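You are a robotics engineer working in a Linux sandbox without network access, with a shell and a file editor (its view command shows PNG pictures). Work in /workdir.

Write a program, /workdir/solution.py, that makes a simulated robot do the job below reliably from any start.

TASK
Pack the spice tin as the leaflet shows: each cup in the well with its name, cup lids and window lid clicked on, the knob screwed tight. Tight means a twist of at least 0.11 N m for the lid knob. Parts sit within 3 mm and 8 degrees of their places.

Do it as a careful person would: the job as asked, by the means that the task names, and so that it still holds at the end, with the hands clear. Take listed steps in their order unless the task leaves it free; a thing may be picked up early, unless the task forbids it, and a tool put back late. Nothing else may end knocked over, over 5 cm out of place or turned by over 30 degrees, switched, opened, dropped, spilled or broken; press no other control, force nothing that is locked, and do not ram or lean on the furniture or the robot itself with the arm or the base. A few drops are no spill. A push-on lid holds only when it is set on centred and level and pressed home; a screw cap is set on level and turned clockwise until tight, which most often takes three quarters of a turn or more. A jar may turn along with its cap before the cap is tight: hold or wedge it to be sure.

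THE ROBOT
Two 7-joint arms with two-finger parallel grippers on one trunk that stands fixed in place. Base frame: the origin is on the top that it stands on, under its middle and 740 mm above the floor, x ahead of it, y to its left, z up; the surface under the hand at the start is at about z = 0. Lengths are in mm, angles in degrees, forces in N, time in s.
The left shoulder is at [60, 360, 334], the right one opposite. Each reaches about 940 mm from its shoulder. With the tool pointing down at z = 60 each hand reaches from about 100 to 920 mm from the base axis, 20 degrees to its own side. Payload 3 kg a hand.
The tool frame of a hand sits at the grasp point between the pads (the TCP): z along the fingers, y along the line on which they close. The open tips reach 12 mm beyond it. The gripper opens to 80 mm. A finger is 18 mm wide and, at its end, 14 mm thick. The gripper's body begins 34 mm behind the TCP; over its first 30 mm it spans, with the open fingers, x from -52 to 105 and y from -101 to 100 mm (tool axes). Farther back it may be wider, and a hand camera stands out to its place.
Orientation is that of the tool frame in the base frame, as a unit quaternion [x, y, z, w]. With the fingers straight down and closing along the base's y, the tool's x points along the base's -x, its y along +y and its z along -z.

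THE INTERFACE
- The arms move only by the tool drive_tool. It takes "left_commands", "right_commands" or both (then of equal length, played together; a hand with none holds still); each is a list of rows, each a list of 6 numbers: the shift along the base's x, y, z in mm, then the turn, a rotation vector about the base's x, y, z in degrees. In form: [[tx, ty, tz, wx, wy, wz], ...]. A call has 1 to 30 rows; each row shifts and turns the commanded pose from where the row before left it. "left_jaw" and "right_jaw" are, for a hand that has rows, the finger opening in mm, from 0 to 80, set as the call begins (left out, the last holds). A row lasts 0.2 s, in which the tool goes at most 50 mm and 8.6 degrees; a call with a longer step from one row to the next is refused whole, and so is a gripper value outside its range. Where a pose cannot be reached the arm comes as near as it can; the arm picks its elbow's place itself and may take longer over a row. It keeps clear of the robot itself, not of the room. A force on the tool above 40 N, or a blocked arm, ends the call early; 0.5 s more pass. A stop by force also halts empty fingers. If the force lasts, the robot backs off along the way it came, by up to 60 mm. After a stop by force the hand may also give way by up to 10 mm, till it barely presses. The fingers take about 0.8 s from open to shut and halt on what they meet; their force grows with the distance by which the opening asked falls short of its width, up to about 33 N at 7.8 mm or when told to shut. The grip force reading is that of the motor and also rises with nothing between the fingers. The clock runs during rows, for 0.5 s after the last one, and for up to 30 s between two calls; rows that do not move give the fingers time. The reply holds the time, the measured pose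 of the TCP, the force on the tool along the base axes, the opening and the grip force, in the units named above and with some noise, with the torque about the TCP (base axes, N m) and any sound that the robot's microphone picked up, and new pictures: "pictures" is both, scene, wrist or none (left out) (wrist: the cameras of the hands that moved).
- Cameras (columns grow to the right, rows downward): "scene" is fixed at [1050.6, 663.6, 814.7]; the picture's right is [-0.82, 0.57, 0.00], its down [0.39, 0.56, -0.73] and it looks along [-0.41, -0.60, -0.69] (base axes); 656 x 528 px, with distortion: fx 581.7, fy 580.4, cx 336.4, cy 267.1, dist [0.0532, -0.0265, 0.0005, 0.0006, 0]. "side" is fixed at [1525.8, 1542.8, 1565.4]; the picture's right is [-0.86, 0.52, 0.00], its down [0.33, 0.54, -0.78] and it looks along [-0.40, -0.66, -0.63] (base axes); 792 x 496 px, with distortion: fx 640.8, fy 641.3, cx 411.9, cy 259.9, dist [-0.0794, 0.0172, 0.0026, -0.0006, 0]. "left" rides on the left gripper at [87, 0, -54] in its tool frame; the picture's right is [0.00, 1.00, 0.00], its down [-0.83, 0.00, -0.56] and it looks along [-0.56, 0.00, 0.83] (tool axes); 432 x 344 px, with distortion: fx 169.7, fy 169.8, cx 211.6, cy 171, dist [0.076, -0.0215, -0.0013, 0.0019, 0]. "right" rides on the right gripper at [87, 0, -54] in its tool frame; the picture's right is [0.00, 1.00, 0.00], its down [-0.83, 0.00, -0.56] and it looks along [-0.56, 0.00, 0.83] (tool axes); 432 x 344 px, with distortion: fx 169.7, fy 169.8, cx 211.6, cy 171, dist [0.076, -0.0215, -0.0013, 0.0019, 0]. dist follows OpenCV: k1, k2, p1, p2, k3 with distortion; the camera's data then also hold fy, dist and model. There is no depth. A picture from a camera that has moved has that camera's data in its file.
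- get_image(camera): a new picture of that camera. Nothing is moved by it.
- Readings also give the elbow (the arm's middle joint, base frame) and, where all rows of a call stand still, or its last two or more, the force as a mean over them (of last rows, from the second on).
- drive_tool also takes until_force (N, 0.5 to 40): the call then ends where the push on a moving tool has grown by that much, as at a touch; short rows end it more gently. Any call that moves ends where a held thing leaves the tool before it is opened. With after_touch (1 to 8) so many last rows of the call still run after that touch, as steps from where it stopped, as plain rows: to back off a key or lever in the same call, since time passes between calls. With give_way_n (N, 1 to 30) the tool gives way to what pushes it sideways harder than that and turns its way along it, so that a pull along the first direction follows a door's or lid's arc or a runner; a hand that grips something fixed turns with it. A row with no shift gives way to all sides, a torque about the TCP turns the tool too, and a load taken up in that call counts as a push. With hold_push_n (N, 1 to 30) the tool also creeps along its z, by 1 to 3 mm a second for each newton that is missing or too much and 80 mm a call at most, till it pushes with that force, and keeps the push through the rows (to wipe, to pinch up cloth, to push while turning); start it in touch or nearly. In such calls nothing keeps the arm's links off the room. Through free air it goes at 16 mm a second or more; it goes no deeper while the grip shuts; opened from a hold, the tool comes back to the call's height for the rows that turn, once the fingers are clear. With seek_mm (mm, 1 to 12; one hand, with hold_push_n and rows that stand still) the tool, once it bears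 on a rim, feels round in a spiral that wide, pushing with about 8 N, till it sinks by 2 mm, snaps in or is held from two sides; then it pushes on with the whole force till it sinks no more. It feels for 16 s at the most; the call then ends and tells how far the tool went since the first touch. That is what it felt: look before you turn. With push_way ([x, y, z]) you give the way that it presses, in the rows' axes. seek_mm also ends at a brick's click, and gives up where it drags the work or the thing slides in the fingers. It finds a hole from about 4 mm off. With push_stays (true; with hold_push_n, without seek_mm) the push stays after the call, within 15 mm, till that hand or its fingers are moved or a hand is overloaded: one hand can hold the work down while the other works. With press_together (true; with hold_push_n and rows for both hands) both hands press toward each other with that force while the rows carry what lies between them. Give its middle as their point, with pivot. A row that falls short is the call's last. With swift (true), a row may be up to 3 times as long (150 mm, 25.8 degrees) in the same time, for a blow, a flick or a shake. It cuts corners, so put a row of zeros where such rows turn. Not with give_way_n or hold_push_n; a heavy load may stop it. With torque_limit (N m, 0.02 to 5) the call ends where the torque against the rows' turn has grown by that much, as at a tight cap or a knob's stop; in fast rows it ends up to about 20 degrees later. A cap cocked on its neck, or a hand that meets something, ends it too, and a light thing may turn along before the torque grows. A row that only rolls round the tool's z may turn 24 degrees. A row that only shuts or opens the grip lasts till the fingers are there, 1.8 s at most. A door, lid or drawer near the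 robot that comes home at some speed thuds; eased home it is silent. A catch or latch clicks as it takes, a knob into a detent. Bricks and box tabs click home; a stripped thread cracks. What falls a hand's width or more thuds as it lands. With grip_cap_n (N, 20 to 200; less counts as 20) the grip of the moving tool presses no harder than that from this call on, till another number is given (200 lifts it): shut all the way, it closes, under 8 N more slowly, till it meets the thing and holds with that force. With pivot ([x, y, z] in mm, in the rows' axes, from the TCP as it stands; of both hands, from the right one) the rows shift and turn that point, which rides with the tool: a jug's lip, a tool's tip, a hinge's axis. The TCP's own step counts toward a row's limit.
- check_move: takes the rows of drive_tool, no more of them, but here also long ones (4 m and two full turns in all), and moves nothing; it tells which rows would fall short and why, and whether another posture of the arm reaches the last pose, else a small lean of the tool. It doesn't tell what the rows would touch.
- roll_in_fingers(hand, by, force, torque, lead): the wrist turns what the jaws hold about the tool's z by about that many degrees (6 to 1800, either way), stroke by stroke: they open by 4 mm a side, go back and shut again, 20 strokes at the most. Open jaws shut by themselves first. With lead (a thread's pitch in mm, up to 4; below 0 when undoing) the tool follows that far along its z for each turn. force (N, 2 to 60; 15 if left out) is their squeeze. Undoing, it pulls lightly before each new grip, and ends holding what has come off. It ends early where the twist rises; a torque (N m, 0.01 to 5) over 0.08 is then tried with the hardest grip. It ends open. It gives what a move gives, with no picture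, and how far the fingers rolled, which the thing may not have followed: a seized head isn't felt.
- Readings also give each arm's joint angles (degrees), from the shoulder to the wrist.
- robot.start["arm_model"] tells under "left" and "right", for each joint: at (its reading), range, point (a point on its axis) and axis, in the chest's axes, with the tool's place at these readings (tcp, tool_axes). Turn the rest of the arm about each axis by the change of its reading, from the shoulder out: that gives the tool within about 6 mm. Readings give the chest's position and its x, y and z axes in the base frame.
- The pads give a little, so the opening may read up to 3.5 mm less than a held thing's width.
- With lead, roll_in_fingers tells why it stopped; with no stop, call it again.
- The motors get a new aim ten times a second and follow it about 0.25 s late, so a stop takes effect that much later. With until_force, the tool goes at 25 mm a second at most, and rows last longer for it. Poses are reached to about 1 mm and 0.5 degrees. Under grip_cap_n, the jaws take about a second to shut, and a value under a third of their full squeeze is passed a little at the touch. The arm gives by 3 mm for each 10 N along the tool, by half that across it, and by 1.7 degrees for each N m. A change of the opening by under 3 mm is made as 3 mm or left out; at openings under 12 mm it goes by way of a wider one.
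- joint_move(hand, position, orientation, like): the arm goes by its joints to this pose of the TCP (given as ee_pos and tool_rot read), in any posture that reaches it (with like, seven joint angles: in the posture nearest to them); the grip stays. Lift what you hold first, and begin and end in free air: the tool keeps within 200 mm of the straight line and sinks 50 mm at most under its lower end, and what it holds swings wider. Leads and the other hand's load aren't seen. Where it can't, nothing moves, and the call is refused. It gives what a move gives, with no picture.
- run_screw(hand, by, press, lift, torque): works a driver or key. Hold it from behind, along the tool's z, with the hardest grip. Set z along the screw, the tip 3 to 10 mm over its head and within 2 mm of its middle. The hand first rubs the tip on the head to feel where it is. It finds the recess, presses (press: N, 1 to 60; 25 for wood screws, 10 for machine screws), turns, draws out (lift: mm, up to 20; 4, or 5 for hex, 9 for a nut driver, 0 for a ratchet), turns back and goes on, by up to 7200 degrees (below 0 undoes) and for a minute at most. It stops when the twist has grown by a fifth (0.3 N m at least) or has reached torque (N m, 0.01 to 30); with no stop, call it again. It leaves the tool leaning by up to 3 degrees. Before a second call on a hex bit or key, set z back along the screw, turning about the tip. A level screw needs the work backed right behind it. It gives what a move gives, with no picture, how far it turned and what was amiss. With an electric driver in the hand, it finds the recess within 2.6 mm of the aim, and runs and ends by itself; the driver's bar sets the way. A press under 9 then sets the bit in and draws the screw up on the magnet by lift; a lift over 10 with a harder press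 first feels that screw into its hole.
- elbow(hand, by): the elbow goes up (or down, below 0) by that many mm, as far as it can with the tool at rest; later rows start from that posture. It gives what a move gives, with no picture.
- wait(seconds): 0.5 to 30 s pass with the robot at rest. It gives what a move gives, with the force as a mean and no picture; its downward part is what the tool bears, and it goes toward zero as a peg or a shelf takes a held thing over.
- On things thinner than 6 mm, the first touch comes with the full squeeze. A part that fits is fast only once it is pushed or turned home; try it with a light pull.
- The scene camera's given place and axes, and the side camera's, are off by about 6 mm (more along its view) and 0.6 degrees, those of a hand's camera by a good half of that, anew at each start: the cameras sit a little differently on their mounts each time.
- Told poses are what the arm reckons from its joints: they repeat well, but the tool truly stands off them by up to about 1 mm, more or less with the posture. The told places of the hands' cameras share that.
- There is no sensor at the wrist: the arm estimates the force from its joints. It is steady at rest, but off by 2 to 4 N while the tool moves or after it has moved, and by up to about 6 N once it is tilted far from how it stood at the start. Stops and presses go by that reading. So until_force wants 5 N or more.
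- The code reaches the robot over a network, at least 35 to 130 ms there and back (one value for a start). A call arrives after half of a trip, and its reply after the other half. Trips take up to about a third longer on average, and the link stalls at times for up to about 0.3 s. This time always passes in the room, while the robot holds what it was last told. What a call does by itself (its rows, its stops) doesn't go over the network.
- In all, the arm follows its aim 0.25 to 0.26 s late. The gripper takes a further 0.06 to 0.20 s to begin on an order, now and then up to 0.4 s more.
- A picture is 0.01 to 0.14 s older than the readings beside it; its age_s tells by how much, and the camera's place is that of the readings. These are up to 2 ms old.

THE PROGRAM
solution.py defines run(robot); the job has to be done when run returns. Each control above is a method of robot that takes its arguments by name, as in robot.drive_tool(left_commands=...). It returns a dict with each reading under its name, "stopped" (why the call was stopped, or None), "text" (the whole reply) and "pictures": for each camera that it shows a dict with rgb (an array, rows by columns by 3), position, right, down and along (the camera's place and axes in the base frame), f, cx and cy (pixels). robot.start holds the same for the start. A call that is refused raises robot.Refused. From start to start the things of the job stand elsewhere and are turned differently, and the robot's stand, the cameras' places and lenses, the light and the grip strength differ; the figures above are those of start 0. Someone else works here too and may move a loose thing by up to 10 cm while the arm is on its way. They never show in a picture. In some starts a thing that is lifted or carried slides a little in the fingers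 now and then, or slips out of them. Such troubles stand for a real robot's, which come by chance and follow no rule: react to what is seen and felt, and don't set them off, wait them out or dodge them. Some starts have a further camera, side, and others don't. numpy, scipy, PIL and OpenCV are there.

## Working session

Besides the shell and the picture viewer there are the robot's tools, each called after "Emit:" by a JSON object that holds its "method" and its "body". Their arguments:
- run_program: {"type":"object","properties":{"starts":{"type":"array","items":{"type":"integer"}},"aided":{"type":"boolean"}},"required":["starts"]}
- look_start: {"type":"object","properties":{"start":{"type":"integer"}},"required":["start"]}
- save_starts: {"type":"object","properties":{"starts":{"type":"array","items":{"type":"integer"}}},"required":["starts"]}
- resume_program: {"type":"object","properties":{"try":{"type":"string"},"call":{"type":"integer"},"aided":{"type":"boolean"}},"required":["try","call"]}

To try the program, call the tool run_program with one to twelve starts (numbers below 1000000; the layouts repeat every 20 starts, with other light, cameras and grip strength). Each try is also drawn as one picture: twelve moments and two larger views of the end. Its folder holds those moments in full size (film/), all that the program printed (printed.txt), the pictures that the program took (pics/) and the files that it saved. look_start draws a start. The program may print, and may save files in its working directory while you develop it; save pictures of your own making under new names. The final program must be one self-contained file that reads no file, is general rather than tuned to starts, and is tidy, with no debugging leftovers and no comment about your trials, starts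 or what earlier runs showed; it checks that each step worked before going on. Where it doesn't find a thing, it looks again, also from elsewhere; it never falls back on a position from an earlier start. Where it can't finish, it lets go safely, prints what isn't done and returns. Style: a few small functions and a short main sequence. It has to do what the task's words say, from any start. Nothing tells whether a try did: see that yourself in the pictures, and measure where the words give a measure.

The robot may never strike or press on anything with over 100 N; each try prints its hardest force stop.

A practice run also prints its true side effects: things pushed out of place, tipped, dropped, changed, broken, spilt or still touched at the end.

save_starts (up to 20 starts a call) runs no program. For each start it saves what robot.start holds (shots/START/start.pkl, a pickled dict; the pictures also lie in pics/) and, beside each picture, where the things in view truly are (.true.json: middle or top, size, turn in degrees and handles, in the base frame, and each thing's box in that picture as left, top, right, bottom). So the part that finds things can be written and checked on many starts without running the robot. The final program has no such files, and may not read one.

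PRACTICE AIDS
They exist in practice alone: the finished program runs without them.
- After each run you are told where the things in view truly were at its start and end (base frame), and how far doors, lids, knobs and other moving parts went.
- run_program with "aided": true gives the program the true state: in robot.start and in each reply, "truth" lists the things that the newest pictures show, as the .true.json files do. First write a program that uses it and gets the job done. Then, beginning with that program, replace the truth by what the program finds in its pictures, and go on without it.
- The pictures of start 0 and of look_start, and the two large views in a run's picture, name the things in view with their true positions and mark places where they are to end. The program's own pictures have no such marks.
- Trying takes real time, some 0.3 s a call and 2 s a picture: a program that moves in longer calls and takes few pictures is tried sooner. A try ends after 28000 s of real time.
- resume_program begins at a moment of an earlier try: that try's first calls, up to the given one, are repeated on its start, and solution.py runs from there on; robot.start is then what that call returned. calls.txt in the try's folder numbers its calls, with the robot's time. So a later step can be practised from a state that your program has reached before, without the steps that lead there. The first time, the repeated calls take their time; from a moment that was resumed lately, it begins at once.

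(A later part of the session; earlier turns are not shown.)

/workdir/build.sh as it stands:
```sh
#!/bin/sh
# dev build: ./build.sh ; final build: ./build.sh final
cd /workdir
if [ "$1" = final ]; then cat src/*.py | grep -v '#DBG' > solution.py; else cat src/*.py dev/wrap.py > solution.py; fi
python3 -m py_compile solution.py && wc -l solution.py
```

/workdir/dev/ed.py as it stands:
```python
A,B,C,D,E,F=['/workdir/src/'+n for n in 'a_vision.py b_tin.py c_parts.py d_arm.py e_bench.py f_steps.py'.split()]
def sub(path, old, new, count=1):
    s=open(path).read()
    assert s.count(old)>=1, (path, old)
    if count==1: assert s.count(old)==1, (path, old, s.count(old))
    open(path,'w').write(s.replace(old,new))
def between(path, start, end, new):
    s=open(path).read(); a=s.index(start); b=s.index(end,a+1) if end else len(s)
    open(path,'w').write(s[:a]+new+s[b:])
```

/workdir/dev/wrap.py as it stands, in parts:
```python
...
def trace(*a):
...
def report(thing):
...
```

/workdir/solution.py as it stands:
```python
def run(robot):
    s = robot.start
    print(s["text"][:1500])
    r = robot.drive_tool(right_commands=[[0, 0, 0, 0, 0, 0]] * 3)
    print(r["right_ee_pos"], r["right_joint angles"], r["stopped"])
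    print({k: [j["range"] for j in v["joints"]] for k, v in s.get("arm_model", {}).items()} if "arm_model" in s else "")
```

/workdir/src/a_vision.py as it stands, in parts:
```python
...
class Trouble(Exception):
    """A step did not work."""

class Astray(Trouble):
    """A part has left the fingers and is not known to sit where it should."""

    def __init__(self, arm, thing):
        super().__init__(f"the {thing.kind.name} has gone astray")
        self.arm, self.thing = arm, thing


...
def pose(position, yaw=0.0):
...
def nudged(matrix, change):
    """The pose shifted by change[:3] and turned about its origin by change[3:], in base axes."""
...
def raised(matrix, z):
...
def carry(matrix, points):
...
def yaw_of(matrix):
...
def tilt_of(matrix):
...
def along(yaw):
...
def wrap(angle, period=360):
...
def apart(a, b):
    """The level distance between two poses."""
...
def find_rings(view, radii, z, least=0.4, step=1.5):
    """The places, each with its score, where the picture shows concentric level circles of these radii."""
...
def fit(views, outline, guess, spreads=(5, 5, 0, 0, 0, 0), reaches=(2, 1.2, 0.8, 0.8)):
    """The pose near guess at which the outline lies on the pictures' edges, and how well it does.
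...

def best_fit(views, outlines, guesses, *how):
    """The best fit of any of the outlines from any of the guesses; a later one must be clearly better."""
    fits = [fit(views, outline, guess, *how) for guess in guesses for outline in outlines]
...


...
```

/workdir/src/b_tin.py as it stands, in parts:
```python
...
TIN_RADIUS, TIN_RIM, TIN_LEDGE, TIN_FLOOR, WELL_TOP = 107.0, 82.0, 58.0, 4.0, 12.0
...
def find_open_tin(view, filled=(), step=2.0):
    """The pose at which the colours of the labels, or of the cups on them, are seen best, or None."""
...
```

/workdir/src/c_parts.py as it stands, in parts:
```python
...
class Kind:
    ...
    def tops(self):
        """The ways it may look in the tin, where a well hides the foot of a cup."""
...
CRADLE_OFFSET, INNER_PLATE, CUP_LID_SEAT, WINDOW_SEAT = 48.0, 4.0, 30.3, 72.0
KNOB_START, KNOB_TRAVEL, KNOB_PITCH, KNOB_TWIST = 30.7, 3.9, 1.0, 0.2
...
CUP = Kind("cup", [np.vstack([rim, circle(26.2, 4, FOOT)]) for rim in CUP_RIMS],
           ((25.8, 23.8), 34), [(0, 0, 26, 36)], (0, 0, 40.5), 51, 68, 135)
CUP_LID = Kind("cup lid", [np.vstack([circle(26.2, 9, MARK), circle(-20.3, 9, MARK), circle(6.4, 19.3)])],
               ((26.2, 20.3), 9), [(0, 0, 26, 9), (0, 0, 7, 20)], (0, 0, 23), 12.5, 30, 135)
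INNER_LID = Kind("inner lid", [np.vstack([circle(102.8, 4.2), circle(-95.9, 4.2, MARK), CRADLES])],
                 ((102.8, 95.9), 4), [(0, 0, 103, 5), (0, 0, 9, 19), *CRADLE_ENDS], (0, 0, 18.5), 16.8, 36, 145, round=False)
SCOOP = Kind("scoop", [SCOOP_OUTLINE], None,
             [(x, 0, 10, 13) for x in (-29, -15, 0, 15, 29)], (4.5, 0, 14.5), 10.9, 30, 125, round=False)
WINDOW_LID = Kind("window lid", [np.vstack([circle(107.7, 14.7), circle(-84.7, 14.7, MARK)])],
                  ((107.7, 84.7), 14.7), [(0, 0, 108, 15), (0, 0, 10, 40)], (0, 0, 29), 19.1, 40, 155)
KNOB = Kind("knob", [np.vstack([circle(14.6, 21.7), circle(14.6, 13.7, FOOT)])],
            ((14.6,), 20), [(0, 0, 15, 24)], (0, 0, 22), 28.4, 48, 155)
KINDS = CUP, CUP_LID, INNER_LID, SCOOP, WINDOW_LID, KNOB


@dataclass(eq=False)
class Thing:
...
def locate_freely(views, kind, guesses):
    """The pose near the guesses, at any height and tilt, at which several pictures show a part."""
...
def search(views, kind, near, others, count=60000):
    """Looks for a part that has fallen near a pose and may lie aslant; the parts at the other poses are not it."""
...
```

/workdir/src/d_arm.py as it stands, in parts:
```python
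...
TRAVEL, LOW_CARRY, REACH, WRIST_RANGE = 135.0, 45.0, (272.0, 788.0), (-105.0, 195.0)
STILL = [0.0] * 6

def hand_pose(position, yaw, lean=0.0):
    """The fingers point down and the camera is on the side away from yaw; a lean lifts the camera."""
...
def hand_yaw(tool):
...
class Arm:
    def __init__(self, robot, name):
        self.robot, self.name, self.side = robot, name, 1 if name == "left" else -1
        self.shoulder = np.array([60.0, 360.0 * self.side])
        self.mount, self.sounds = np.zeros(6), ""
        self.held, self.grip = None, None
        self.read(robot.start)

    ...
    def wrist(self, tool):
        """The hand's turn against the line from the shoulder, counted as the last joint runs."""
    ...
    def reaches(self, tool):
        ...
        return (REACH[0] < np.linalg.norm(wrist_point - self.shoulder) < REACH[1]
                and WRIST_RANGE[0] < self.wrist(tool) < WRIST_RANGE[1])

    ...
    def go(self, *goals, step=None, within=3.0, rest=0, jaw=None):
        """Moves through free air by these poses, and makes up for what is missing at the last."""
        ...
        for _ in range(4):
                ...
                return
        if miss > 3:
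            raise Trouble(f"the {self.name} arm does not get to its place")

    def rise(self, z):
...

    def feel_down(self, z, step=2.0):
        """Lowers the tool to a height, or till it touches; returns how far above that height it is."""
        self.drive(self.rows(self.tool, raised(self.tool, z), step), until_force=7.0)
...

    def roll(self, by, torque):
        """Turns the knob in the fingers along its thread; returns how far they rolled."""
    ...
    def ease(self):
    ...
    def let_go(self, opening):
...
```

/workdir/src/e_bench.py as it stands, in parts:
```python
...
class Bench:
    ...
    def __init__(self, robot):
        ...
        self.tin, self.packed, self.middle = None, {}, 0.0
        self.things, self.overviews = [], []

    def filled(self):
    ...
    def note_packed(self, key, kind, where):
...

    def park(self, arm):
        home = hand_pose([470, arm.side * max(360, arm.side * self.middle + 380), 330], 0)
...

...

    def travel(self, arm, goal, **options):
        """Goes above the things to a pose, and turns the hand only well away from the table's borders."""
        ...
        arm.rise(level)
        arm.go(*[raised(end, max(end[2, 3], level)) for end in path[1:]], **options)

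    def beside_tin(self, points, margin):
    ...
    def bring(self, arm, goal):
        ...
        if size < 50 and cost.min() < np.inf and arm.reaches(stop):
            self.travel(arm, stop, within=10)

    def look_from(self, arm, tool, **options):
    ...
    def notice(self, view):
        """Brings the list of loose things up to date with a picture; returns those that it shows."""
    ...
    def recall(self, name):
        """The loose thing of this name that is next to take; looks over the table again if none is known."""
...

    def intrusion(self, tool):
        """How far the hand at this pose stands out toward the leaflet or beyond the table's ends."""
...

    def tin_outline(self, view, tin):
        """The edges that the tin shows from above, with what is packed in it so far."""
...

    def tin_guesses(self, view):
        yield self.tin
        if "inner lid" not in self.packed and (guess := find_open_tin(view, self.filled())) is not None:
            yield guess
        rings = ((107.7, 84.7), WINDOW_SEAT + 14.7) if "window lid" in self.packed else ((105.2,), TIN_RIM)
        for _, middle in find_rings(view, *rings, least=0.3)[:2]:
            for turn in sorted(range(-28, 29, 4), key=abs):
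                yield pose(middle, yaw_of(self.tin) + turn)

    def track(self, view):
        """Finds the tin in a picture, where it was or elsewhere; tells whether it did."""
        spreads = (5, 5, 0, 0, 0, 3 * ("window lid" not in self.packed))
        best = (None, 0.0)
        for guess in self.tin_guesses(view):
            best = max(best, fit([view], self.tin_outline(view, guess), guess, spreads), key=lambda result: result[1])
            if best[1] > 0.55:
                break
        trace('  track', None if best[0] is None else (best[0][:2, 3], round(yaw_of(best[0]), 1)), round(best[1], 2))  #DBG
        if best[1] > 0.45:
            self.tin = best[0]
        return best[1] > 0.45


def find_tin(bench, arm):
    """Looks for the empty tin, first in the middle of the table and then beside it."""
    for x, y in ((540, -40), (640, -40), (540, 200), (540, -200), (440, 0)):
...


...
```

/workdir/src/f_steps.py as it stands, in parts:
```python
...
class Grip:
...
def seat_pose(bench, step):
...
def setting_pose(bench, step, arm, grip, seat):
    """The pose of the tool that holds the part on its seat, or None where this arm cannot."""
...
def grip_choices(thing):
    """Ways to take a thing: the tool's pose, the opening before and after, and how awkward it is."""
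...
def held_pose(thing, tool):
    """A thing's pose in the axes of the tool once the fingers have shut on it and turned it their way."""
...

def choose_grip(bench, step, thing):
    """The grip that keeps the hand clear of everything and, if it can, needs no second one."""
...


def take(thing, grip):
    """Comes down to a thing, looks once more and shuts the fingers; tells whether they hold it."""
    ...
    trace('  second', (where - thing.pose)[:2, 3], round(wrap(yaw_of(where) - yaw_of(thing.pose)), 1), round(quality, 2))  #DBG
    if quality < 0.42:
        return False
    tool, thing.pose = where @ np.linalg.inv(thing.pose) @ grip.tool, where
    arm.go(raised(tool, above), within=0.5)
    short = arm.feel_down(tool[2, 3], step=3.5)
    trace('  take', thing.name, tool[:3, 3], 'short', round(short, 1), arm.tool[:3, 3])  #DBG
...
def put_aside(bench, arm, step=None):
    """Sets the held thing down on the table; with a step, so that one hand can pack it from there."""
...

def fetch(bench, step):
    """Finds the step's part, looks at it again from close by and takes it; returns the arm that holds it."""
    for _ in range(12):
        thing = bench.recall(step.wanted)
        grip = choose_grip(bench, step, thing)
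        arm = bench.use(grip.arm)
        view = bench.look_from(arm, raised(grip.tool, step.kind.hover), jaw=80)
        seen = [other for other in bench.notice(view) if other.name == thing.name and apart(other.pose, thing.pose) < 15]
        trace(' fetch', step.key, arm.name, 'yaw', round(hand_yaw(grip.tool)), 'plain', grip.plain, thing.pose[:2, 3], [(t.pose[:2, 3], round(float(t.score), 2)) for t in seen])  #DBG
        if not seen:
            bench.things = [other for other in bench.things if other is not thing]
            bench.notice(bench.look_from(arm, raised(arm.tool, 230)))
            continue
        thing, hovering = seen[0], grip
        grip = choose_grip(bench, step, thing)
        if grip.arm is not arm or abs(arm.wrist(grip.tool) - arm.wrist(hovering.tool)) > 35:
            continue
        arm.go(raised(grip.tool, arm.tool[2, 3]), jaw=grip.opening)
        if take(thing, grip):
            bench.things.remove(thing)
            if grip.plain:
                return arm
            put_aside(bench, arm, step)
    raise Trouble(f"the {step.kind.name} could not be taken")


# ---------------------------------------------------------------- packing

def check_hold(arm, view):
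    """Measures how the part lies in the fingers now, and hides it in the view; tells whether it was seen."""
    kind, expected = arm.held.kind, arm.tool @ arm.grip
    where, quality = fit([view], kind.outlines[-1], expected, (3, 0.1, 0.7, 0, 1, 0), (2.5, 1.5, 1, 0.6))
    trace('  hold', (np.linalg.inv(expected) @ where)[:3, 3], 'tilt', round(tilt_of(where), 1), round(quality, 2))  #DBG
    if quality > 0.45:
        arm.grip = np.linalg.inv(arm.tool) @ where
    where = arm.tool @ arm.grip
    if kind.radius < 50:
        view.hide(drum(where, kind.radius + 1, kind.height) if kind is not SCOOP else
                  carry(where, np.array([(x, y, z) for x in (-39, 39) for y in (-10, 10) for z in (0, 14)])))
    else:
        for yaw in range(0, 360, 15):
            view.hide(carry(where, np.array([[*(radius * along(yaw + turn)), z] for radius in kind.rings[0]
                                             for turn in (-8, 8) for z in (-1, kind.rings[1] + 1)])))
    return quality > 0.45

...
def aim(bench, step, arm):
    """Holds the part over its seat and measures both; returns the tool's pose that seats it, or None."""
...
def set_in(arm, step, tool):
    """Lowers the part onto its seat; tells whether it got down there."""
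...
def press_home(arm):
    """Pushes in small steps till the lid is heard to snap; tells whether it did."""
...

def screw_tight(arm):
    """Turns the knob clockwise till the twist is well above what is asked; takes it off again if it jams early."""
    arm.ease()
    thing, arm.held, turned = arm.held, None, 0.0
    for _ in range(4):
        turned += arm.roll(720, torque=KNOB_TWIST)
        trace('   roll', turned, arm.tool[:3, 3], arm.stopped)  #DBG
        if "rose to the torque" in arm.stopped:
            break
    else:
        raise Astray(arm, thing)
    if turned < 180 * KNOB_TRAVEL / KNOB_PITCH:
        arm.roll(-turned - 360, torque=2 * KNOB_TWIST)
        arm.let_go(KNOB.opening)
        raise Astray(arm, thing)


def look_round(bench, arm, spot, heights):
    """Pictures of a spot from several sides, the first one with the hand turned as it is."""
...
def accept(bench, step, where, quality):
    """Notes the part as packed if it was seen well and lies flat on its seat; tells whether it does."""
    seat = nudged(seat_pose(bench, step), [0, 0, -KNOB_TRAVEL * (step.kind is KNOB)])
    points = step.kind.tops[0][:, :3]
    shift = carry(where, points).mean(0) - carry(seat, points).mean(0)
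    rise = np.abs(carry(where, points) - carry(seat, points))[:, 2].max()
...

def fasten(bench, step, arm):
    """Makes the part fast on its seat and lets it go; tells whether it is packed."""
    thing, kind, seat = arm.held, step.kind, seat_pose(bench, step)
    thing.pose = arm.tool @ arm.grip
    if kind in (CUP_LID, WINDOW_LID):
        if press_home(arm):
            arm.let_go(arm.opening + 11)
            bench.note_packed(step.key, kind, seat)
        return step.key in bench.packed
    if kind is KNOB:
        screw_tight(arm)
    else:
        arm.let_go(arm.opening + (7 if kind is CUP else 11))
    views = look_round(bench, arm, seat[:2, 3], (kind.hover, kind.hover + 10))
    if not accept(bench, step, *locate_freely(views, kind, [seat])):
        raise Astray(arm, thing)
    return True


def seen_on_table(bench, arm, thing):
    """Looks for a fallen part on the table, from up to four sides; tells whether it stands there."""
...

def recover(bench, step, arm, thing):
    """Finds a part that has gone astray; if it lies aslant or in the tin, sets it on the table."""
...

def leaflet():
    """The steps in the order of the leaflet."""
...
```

```bash
cd /workdir/dev && python3 - <<'EOF'
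from ed import *
sub(A,'''class Astray(Trouble):''','''class OutOfReach(Trouble):
    """An arm did not get to a pose."""


class Astray(Trouble):''')
sub(A,'''def best_fit(views''','''def around(guess, shift):
    return [guess] + [guess @ pose(shift * along(way)) for way in (0, 90, 180, 270)]


def best_fit(views''')
# arm
sub(D,'''        self.shoulder = np.array([60.0, 360.0 * self.side])
''','''        self.shoulder = np.array([60.0, 360.0 * self.side])
        self.border = 130.0  # how far it may reach across the middle while the other arm is parked
''')
sub(D,'''                and WRIST_RANGE[0] < self.wrist(tool) < WRIST_RANGE[1])''','''                and WRIST_RANGE[0] < self.wrist(tool) < WRIST_RANGE[1] and self.side * tool[1, 3] > -self.border)''')
sub(D,'''        if miss > 3:
            raise Trouble(f"the {self.name} arm does not get to its place")''','''        if miss > 3:
            raise OutOfReach(f"the {self.name} arm does not get to its place")''')
sub(D,'''    def feel_down(self, z, step=2.0):
        """Lowers the tool to a height, or till it touches; returns how far above that height it is."""''','''    def feel_to(self, z, step):
        """Moves the tool to a height, or till it meets resistance; returns how far above that height it is."""''')
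sub(F,'feel_down','feel_to',0)
# bench
sub(E,'''        self.things, self.overviews = [], []
''','''        self.things, self.overviews, self.tried = [], [], []
''')
between(E,'    def park(','    def travel(','''    def home(self, arm):
        return hand_pose([470, arm.side * max(360, arm.side * self.middle + 380), 330], 0)

    def park(self, arm):
        if np.abs(arm.tool - self.home(arm)).max() > 15:
            self.travel(arm, self.home(arm))

    def other(self, arm):
        return self.right if arm is self.left else self.left

    def use(self, arm):
        self.park(self.other(arm))
        arm.border = abs(self.home(self.other(arm))[1, 3]) - 230
        return arm

''')
sub(E,"for end in path[1:]], **options)","for end in path[1:]], within=8, **options)")
sub(E,"self.travel(arm, stop, within=10)","self.travel(arm, stop)")
sub(E,'''    def intrusion(self, tool):''','''    def hidden(self, tool, thing):
        """Whether the tin's wall stands between the camera of a hand at this pose and a thing beside it."""
        sight = np.linspace(carry(tool, CAMERA), thing.pose[:3, 3] + [0, 0, thing.kind.height / 2], 30)
        return self.beside_tin(sight[-1, :2], 0) and (~self.beside_tin(sight[:, :2], 0) & (sight[:, 2] < TIN_RIM + 8)).any()

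    def intrusion(self, tool):''')
sub(D,"STILL = [0.0] * 6","CAMERA, STILL = np.array([87.0, 0.0, -54.0]), [0.0] * 6")
between(E,'    def tin_guesses(','def find_tin(','''    def tin_guesses(self, view):
        """Groups of poses that the tin may have, the likeliest first."""
        yield around(self.tin, 3)
        if "inner lid" not in self.packed and (guess := find_open_tin(view, self.filled())) is not None:
            yield around(guess, 3)
        rings = ((107.7, 84.7), WINDOW_SEAT + 14.7) if "window lid" in self.packed else ((105.2,), TIN_RIM)
        for _, middle in find_rings(view, *rings, least=0.3)[:2]:
            yield [pose(middle, yaw_of(self.tin) + turn) for turn in sorted(range(-28, 29, 4), key=abs)]

    def track(self, view):
        """Finds the tin in a picture, where it was or elsewhere; tells whether it did."""
        spreads = (5, 5, 0, 0, 0, 3 * ("window lid" not in self.packed))
        fits = []
        for guesses in self.tin_guesses(view):
            fits += [fit([view], self.tin_outline(view, guess), guess, spreads) for guess in guesses]
            tin, quality = max(fits, key=lambda result: result[1])
            if quality > 0.55:
                break
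        trace('  track', tin[:2, 3], round(yaw_of(tin), 1), round(quality, 2), 'first', round(fits[0][1], 2), round(apart(fits[0][0], tin), 1))  #DBG
        if quality > 0.45:
            self.tin = tin
        return quality > 0.45


''')
# steps
between(F,'def choose_grip(','def take(','''def choose_grip(bench, step, thing, tried=()):
    """The grip that keeps the hand clear of everything, needs no second one if it can, and was not tried."""
    best, seat = (np.inf, None), seat_pose(bench, step)
    for tool, opening, width, awkward in grip_choices(thing):
        arms = [arm for arm in bench.arms if arm.reaches(tool)]
        clearance = bench.clearance(tool, opening, thing) if arms else 0
        if clearance < 2.5:
            continue
        cost = awkward + 4 * bench.intrusion(tool) - 3 * min(clearance, 15)
        cost += 20 * bench.hidden(nudged(tool, [0, 0, 20]), thing)
        for arm in arms:
            plain = not awkward and setting_pose(bench, step, arm, held_pose(thing, tool), seat) is not None
            strain = abs(arm.wrist(tool) - 20) / 15 + np.linalg.norm(tool[:2, 3] - arm.shoulder) / 10
            strain += 5 * abs(wrap(hand_yaw(tool) - hand_yaw(arm.tool))) / 180
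            strain += 12 * sum(old.arm is arm and abs(arm.wrist(old.tool) - arm.wrist(tool)) < 25 for old in tried)
            best = min(best, (cost + strain + 70 * (not plain), Grip(arm, tool, opening, width, plain)),
                       key=lambda choice: choice[0])
    if best[1] is None:
        raise Trouble(f"no hand can get at the {thing.kind.name}")
    return best[1]


''')
sub(F,"def take(thing, grip):","def take(bench, thing, grip):")
sub(F,'''    if quality < 0.42:
        return False
    tool, thing.pose''','''    if bench.hidden(arm.tool, thing):
        where = thing.pose
    elif quality < 0.42:
        return False
    tool, thing.pose''')
between(F,'def fetch(','# ---------------------------------------------------------------- packing','''def fetch(bench, step):
    """Finds the step's part, looks at it again from close by and takes it; returns the arm that holds it."""
    for _ in range(12):
        thing = bench.recall(step.wanted)
        first = choose_grip(bench, step, thing, bench.tried)
        bench.tried.append(first)
        arm = bench.use(first.arm)
        view = bench.look_from(arm, raised(first.tool, step.kind.hover), jaw=80)
        seen = [other for other in bench.notice(view) if other.name == thing.name and apart(other.pose, thing.pose) < 15]
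        trace(' fetch', step.key, arm.name, 'yaw', round(hand_yaw(first.tool)), 'plain', first.plain, thing.pose[:2, 3], [(t.pose[:2, 3], round(float(t.score), 2)) for t in seen])  #DBG
        if not seen:
            bench.things = [other for other in bench.things if other is not thing]
            bench.notice(bench.look_from(arm, raised(arm.tool, 230)))
            continue
        thing = seen[0]
        grip = choose_grip(bench, step, thing, bench.tried[:-1])
        if grip.arm is not arm or abs(arm.wrist(grip.tool) - arm.wrist(first.tool)) > 35:
            continue
        arm.go(raised(grip.tool, arm.tool[2, 3]), jaw=grip.opening)
        if take(bench, thing, grip):
            bench.things.remove(thing)
            if grip.plain:
                return arm
            put_aside(bench, arm, step)
    raise Trouble(f"the {step.kind.name} could not be taken")


''')
between(F,'def check_hold(','    where = arm.tool @ arm.grip\n    if kind.radius','''def check_hold(arm, view):
    """Measures how the part lies in the fingers now, and hides it in the view; tells whether it was seen."""
    kind, expected = arm.held.kind, arm.tool @ arm.grip
    how = (3, 0.1, 0.7, 0, 1, 0), (2.5, 1.5, 1, 0.6)
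    where, quality = fit([view], kind.outlines[-1], expected, *how)
    if quality < 0.55:
        slides = [expected @ pose([x, 0, z]) for z in (0, -3) for x in (0, -4, 4)]
        where, quality = best_fit([view], kind.outlines[-1:], slides, *how)
    slid = np.linalg.norm((where - expected)[:3, 3]) > 2
    trace('  hold', (np.linalg.inv(expected) @ where)[:3, 3], 'tilt', round(tilt_of(where), 1), round(quality, 2))  #DBG
    if quality > (0.5 if slid else 0.65):
        arm.grip = np.linalg.inv(arm.tool) @ where
''')
sub(F,'''for z in (-1, kind.rings[1] + 1)])))
    return quality > 0.45''','''for z in (-1, kind.rings[1] + 1)])))
    return quality > (0.5 if slid else 0.3)''')
sub(F,'''    seat = nudged(seat_pose(bench, step), [0, 0, -KNOB_TRAVEL * (step.kind is KNOB)])
    points = step.kind.tops[0][:, :3]
''','''    seat, points = seat_pose(bench, step), step.kind.tops[0][:, :3]
''')
between(F,'def fasten(','def seen_on_table(','''def fasten(bench, step, arm):
    """Makes the part fast on its seat and lets it go; tells whether it is packed."""
    thing, kind, seat = arm.held, step.kind, seat_pose(bench, step)
    thing.pose = arm.tool @ arm.grip
    if kind in LOOSE_FITS:
        arm.let_go(arm.opening + (7 if kind is CUP else 11))
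        views = look_round(bench, arm, seat[:2, 3], (kind.hover, kind.hover + 10))
        if not accept(bench, step, *locate_freely(views, kind, [seat])):
            raise Astray(arm, thing)
        return True
    if kind is KNOB:
        screw_tight(arm)
    elif not press_home(arm):
        return False
    arm.let_go(kind.width + 12)
    bench.note_packed(step.key, kind, seat)
    return True


''')
sub(C,"KINDS = CUP, CUP_LID, INNER_LID, SCOOP, WINDOW_LID, KNOB\n","KINDS = CUP, CUP_LID, INNER_LID, SCOOP, WINDOW_LID, KNOB\nLOOSE_FITS = CUP, INNER_LID, SCOOP\n")
between(F,'def recover(','def leaflet(','''def lift_out(bench, step, thing):
    """Takes a part that lies aslant or in the tin and sets it on the table, unless it holds fast."""
    grip = choose_grip(bench, step, thing, bench.tried)
    bench.tried.append(grip)
    arm = bench.use(grip.arm)
    bench.travel(arm, raised(grip.tool, step.kind.hover + 10), jaw=grip.opening)
    if not take(bench, thing, grip):
        raise Astray(arm, thing)
    if arm.feel_to(arm.tool[2, 3] + 20, step=3) < -4:
        arm.feel_to(grip.tool[2, 3], step=3)
        arm.let_go(grip.opening)
        raise Trouble(f"the {thing.kind.name} is stuck where it does not belong")
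    put_aside(bench, arm, step)


def recover(bench, step, arm, thing):
    """Finds a part that has gone astray: on the table, on its seat, or where it has to be lifted out."""
    if bench.beside_tin(thing.pose[:2, 3], 0) and seen_on_table(bench, arm, thing):
        return
    arm.rise(step.kind.hover)
    arm.let_go(80)
    views = look_round(bench, arm, thing.pose[:2, 3], [step.kind.hover + 20] * 3)
    report(thing)  #DBG
    bench.track(views[0])
    others = [bench.tin @ other.pose for other in bench.packed.values() if other.kind is thing.kind]
    where, quality = search(views, thing.kind, thing.pose, others + [other.pose for other in bench.things])
    trace('FOUND', where[:3, 3], 'tilt', round(tilt_of(where)), round(quality, 2))  #DBG
    if quality < 0.58:
        if not seen_on_table(bench, arm, thing):
            raise Trouble(f"the {thing.kind.name} that went astray is not to be found")
    elif not (step.kind in LOOSE_FITS and accept(bench, step, where, quality)):
        lift_out(bench, step, Thing(thing.kind, thing.name, where))


def put_in(bench, step, arm):
    """Brings the held part to its seat and makes it fast; if that fails twice, sets it on the table again."""
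    for _ in range(2):
        tool = aim(bench, step, arm)
        if tool is None:
            break
        if set_in(arm, step, tool) and fasten(bench, step, arm):
            return
        trace('AGAIN', step.key)  #DBG
    trace('ASIDE', step.key)  #DBG
    put_aside(bench, arm, step)


def pack(bench, step):
    """Packs the step's part, with new tries where something goes wrong."""
    astray, bench.tried = None, []
    for _ in range(12):
        try:
            if astray:
                recover(bench, step, astray.arm, astray.thing)
                astray = None
            for arm in bench.arms:
                if arm.held:
                    put_aside(bench, arm, step)
            if step.key not in bench.packed:
                put_in(bench, step, fetch(bench, step))
            if step.key in bench.packed:
                return
        except Astray as event:
            astray = event
        except OutOfReach as trouble:
            print(f"Trying again, as {trouble}.")
    raise Trouble(f"the {step.kind.name} does not go into its place")


''')
EOF
cd .. && ./build.sh; grep -n "KNOB_TRAVEL\|border" src/*.py | cut -c1-140
```

```text
1437 solution.py
src/a_vision.py:85:# a thin bright line, or the border of wood).
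src/a_vision.py:192:        borders = cv2.findContours(table, cv2.RETR_EXTERNAL, cv2.CHAIN_APPROX_SIMPLE)[0]
src/a_vision.py:193:        table = cv2.drawContours(0 * table, [border for border in borders if cv2.contourArea(border) > 2000], -1, 1, -1)
src/a_vision.py:247:        return cv2.filter2D(field.astype(np.float32), -1, kernel.astype(np.float32), borderType=cv2.BORDER_CONSTANT)
src/c_parts.py:32:KNOB_START, KNOB_TRAVEL, KNOB_PITCH, KNOB_TWIST = 30.7, 3.9, 1.0, 0.2
src/d_arm.py:34:        self.border = 130.0  # how far it may reach across the middle while the other arm is parked
src/d_arm.py:63:                and WRIST_RANGE[0] < self.wrist(tool) < WRIST_RANGE[1] and self.side * tool[1, 3] > -self.border)
src/e_bench.py:31:        arm.border = abs(self.home(self.other(arm))[1, 3]) - 230
src/e_bench.py:35:        """Goes above the things to a pose, and turns the hand only well away from the table's borders."""
src/f_steps.py:278:    if turned < 180 * KNOB_TRAVEL / KNOB_PITCH:
```

```bash
cd /workdir/dev && python3 - <<'EOF'
from ed import *
between(F,'def screw_tight(','def look_round(','''def screw_tight(arm):
    """Turns the knob clockwise till the twist is well above what is asked; undoes it if it jams or runs free."""
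    arm.ease()
    thing, arm.held, turned = arm.held, None, 0.0
    for _ in range(4):
        turned += arm.roll(720, KNOB_TWIST)
        trace('   roll', turned, arm.tool[:3, 3], arm.stopped)  #DBG
        if "rose to the torque" in arm.stopped:
            if turned > KNOB_THREAD / 2:
                return
            break
    arm.roll(-min(turned, KNOB_THREAD) - 360, 2 * KNOB_TWIST)
    arm.let_go(KNOB.opening)
    raise Astray(arm, thing)


''')
sub(C,"KNOB_START, KNOB_TRAVEL, KNOB_PITCH, KNOB_TWIST = 30.7, 3.9, 1.0, 0.2","KNOB_START, KNOB_THREAD, KNOB_PITCH, KNOB_TWIST = 30.7, 1400.0, 1.0, 0.2")
EOF
cd ..; grep -h "fetch knob" runs/022_start34/trace.txt | cut -c1-60; cat > solution.py <<'EOF'
def run(robot):
    s = robot.start
    print(s["text"][:1200])
    h = "right" if s["right_ee_pos"][2] < 200 else "left"
    def d(w, **k):
        r = robot.drive_tool(**{h + "_commands": [[0, 0, 0, 0, 0, w], [0] * 6, [0] * 6]}, **k)
        return round(r[h + "_torque"][2], 3)
    print("shut", d(0, **{h + "_jaw": 0}), d(0), d(0))
    print("undo", [d(1.0) for _ in range(24)])
    print("undo", [d(5.0) for _ in range(6)])
    print("tighten", [d(-5.0) for _ in range(6)])
    print("tighten", [d(-1.5) for _ in range(28)])
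EOF
```

```text
[669 p111 1007s]  fetch knob right yaw -10 plain True [ 378.
```

Emit:
{"method": "resume_program", "body": {"try": "022_start34", "call": 689}}

```text
start 34: the program ran to its end; ended at 1222 s after 67 calls; force stops 0; side effects: st knob is still touched; picture: runs/024_start34/film.png
truly, at the start (base frame, mm): spice tin middle [491.0, 2.0, 41.0], turned 87.0 degrees; turmeric cup middle [680.0, -237.0, 18.0], turned 64.0 degrees; chilli cup middle [562.0, -474.0, 18.0], turned -172.0 degrees; mint cup middle [710.0, -160.0, 18.0], turned 90.0 degrees; cumin cup middle [714.0, 5.0, 18.0], turned 107.0 degrees; salt cup middle [702.0, -79.0, 18.0], turned -7.0 degrees; mustard cup middle [714.0, -389.0, 18.0], turned -154.0 degrees; rock salt cup middle [408.0, -400.0, 18.0], turned -90.0 degrees; inner lid middle [520.0, -235.0, 10.0], turned 90.0 degrees; spice scoop middle [644.0, -117.0, 7.0], turned 90.0 degrees; spice scoop middle [652.0, 283.0, 7.0], turned -70.0 degrees; cup lid middle [706.0, 93.0, 10.0], turned 78.0 degrees; cup lid middle [699.0, 195.0, 10.0], turned -90.0 degrees; cup lid middle [575.0, 490.0, 10.0], turned 161.0 degrees; cup lid middle [711.0, 416.0, 10.0], turned 41.0 degrees; cup lid middle [429.0, 539.0, 10.0], turned -54.0 degrees
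truly, at the end (base frame, mm): spice tin middle [491.0, 2.0, 41.0], turned 87.0 degrees; turmeric cup middle [492.0, 2.0, 22.0], turned 61.0 degrees; chilli cup middle [495.0, 67.0, 22.0], turned -95.0 degrees; mint cup middle [435.0, 39.0, 22.0], turned -175.0 degrees; cumin cup middle [431.0, -27.0, 22.0], turned -96.0 degrees; salt cup middle [488.0, -64.0, 22.0], turned 32.0 degrees; mustard cup middle [547.0, -34.0, 22.0], turned 153.0 degrees; rock salt cup middle [551.0, 31.0, 22.0], turned -78.0 degrees; inner lid middle [492.0, 2.0, 68.0], turned 87.0 degrees; spice scoop middle [540.0, -1.0, 69.0], turned 86.0 degrees; spice scoop middle [444.0, 3.0, 69.0], turned 87.0 degrees; cup lid middle [492.0, 2.0, 44.0], turned 145.0 degrees; cup lid middle [495.0, 67.0, 44.0], turned 1.0 degrees; cup lid middle [547.0, -34.0, 44.0], turned 137.0 degrees; cup lid middle [488.0, -64.0, 44.0], turned -83.0 degrees; cup lid middle [551.0, 31.0, 44.0], turned -96.0 degrees
time: 1141.0
left_ee_pos: [469.9, 386.7, 330.4]
left_tool_rot: [-0.001, 1.0, 0.002, -0.002]
left_contact_force: [-0.3, -1.6, -0.3]
left_mean force: [-0.32, -1.63, -0.33]
left_torque: [0.53, -0.23, -0.03]
left_opening: 30.1
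left_grip_force: 0.0
left_joint angles: [30.1, -27.7, -31.3, 142.9, -16.0, 62.4, 9.5]
left_elbow: [9.1, 439.1, 647.0]
right_ee_pos: [491.3, 1.5, 122.5]
right_tool_rot: [-0.226, 0.974, 0.009, -0.007]
right_contact_force: [1.0, 0.3, 1.2]
right_mean force: [0.95, 0.25, 1.22]
right_torque: [-0.03, 0.14, 0.01]
right_opening: 44.4
right_grip_force: 0.0
right_joint angles: [45.5, 21.1, -5.7, 124.4, 5.9, 34.9, 9.3]
right_elbow: [198.9, -230.1, 599.0]
chest position: [0.0, -0.1, 334.0]
chest axes: [[1.0, 0.0, 0.0], [0.0, 1.0, 0.0], [0.0, 0.0, 1.0]]
fingers rolled: 683.0
strokes: 7
stopped: the twist at the wrist rose to the torque asked for
shut 0.03 0.03 0.03
undo [-0.12, -0.13, -0.16, -0.16, -0.1, -0.14, -0.13, -0.14, -0.09, -0.02, 0.22, 0.15, 0.12, 0.14, 0.11, 0.05, 0.04, 0.18, 0.16, 0.08, 0.12, -0.04, 0.05, 0.07]
undo [0.2, 0.06, 0.11, 0.22, 0.08, 0.22]
tighten [0.11, 0.1, 0.18, 0.23, 0.16, 0.21]
tighten [0.19, 0.16, 0.07, 0.13, 0.28, 0.15, 0.1, 0.06, 0.12, 0.16, 0.18, 0.24, 0.29, 0.23, 0.2, 0.36, 0.4, 0.63, 0.48, 0.51, 0.43, 0.44, 0.5, 0.44, 0.64, 0.61, 0.6, 0.57]
```

```bash
cd /workdir/dev && python3 - <<'EOF'
from ed import *
between(F,'def screw_tight(','def look_round(','''def screw_tight(arm):
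    """Turns the knob clockwise till a fresh grip turns it no more; undoes it if it jams early or runs free."""
    arm.ease()
    thing, arm.held, turned = arm.held, None, 0.0
    for _ in range(6):
        gained = arm.roll(720, KNOB_TWIST)
        turned += gained
        trace('   roll', turned, arm.tool[:3, 3], arm.stopped)  #DBG
        tight = "rose to the torque" in arm.stopped and gained < 30
        if tight and turned > KNOB_THREAD / 2:
            return
        if tight or turned > 2 * KNOB_THREAD:
            break
    arm.roll(-min(turned, KNOB_THREAD) - 360, 2 * KNOB_TWIST)
    arm.let_go(KNOB.opening)
    raise Astray(arm, thing)


''')
EOF
cd ..; ./build.sh
```

```text
1438 solution.py
```

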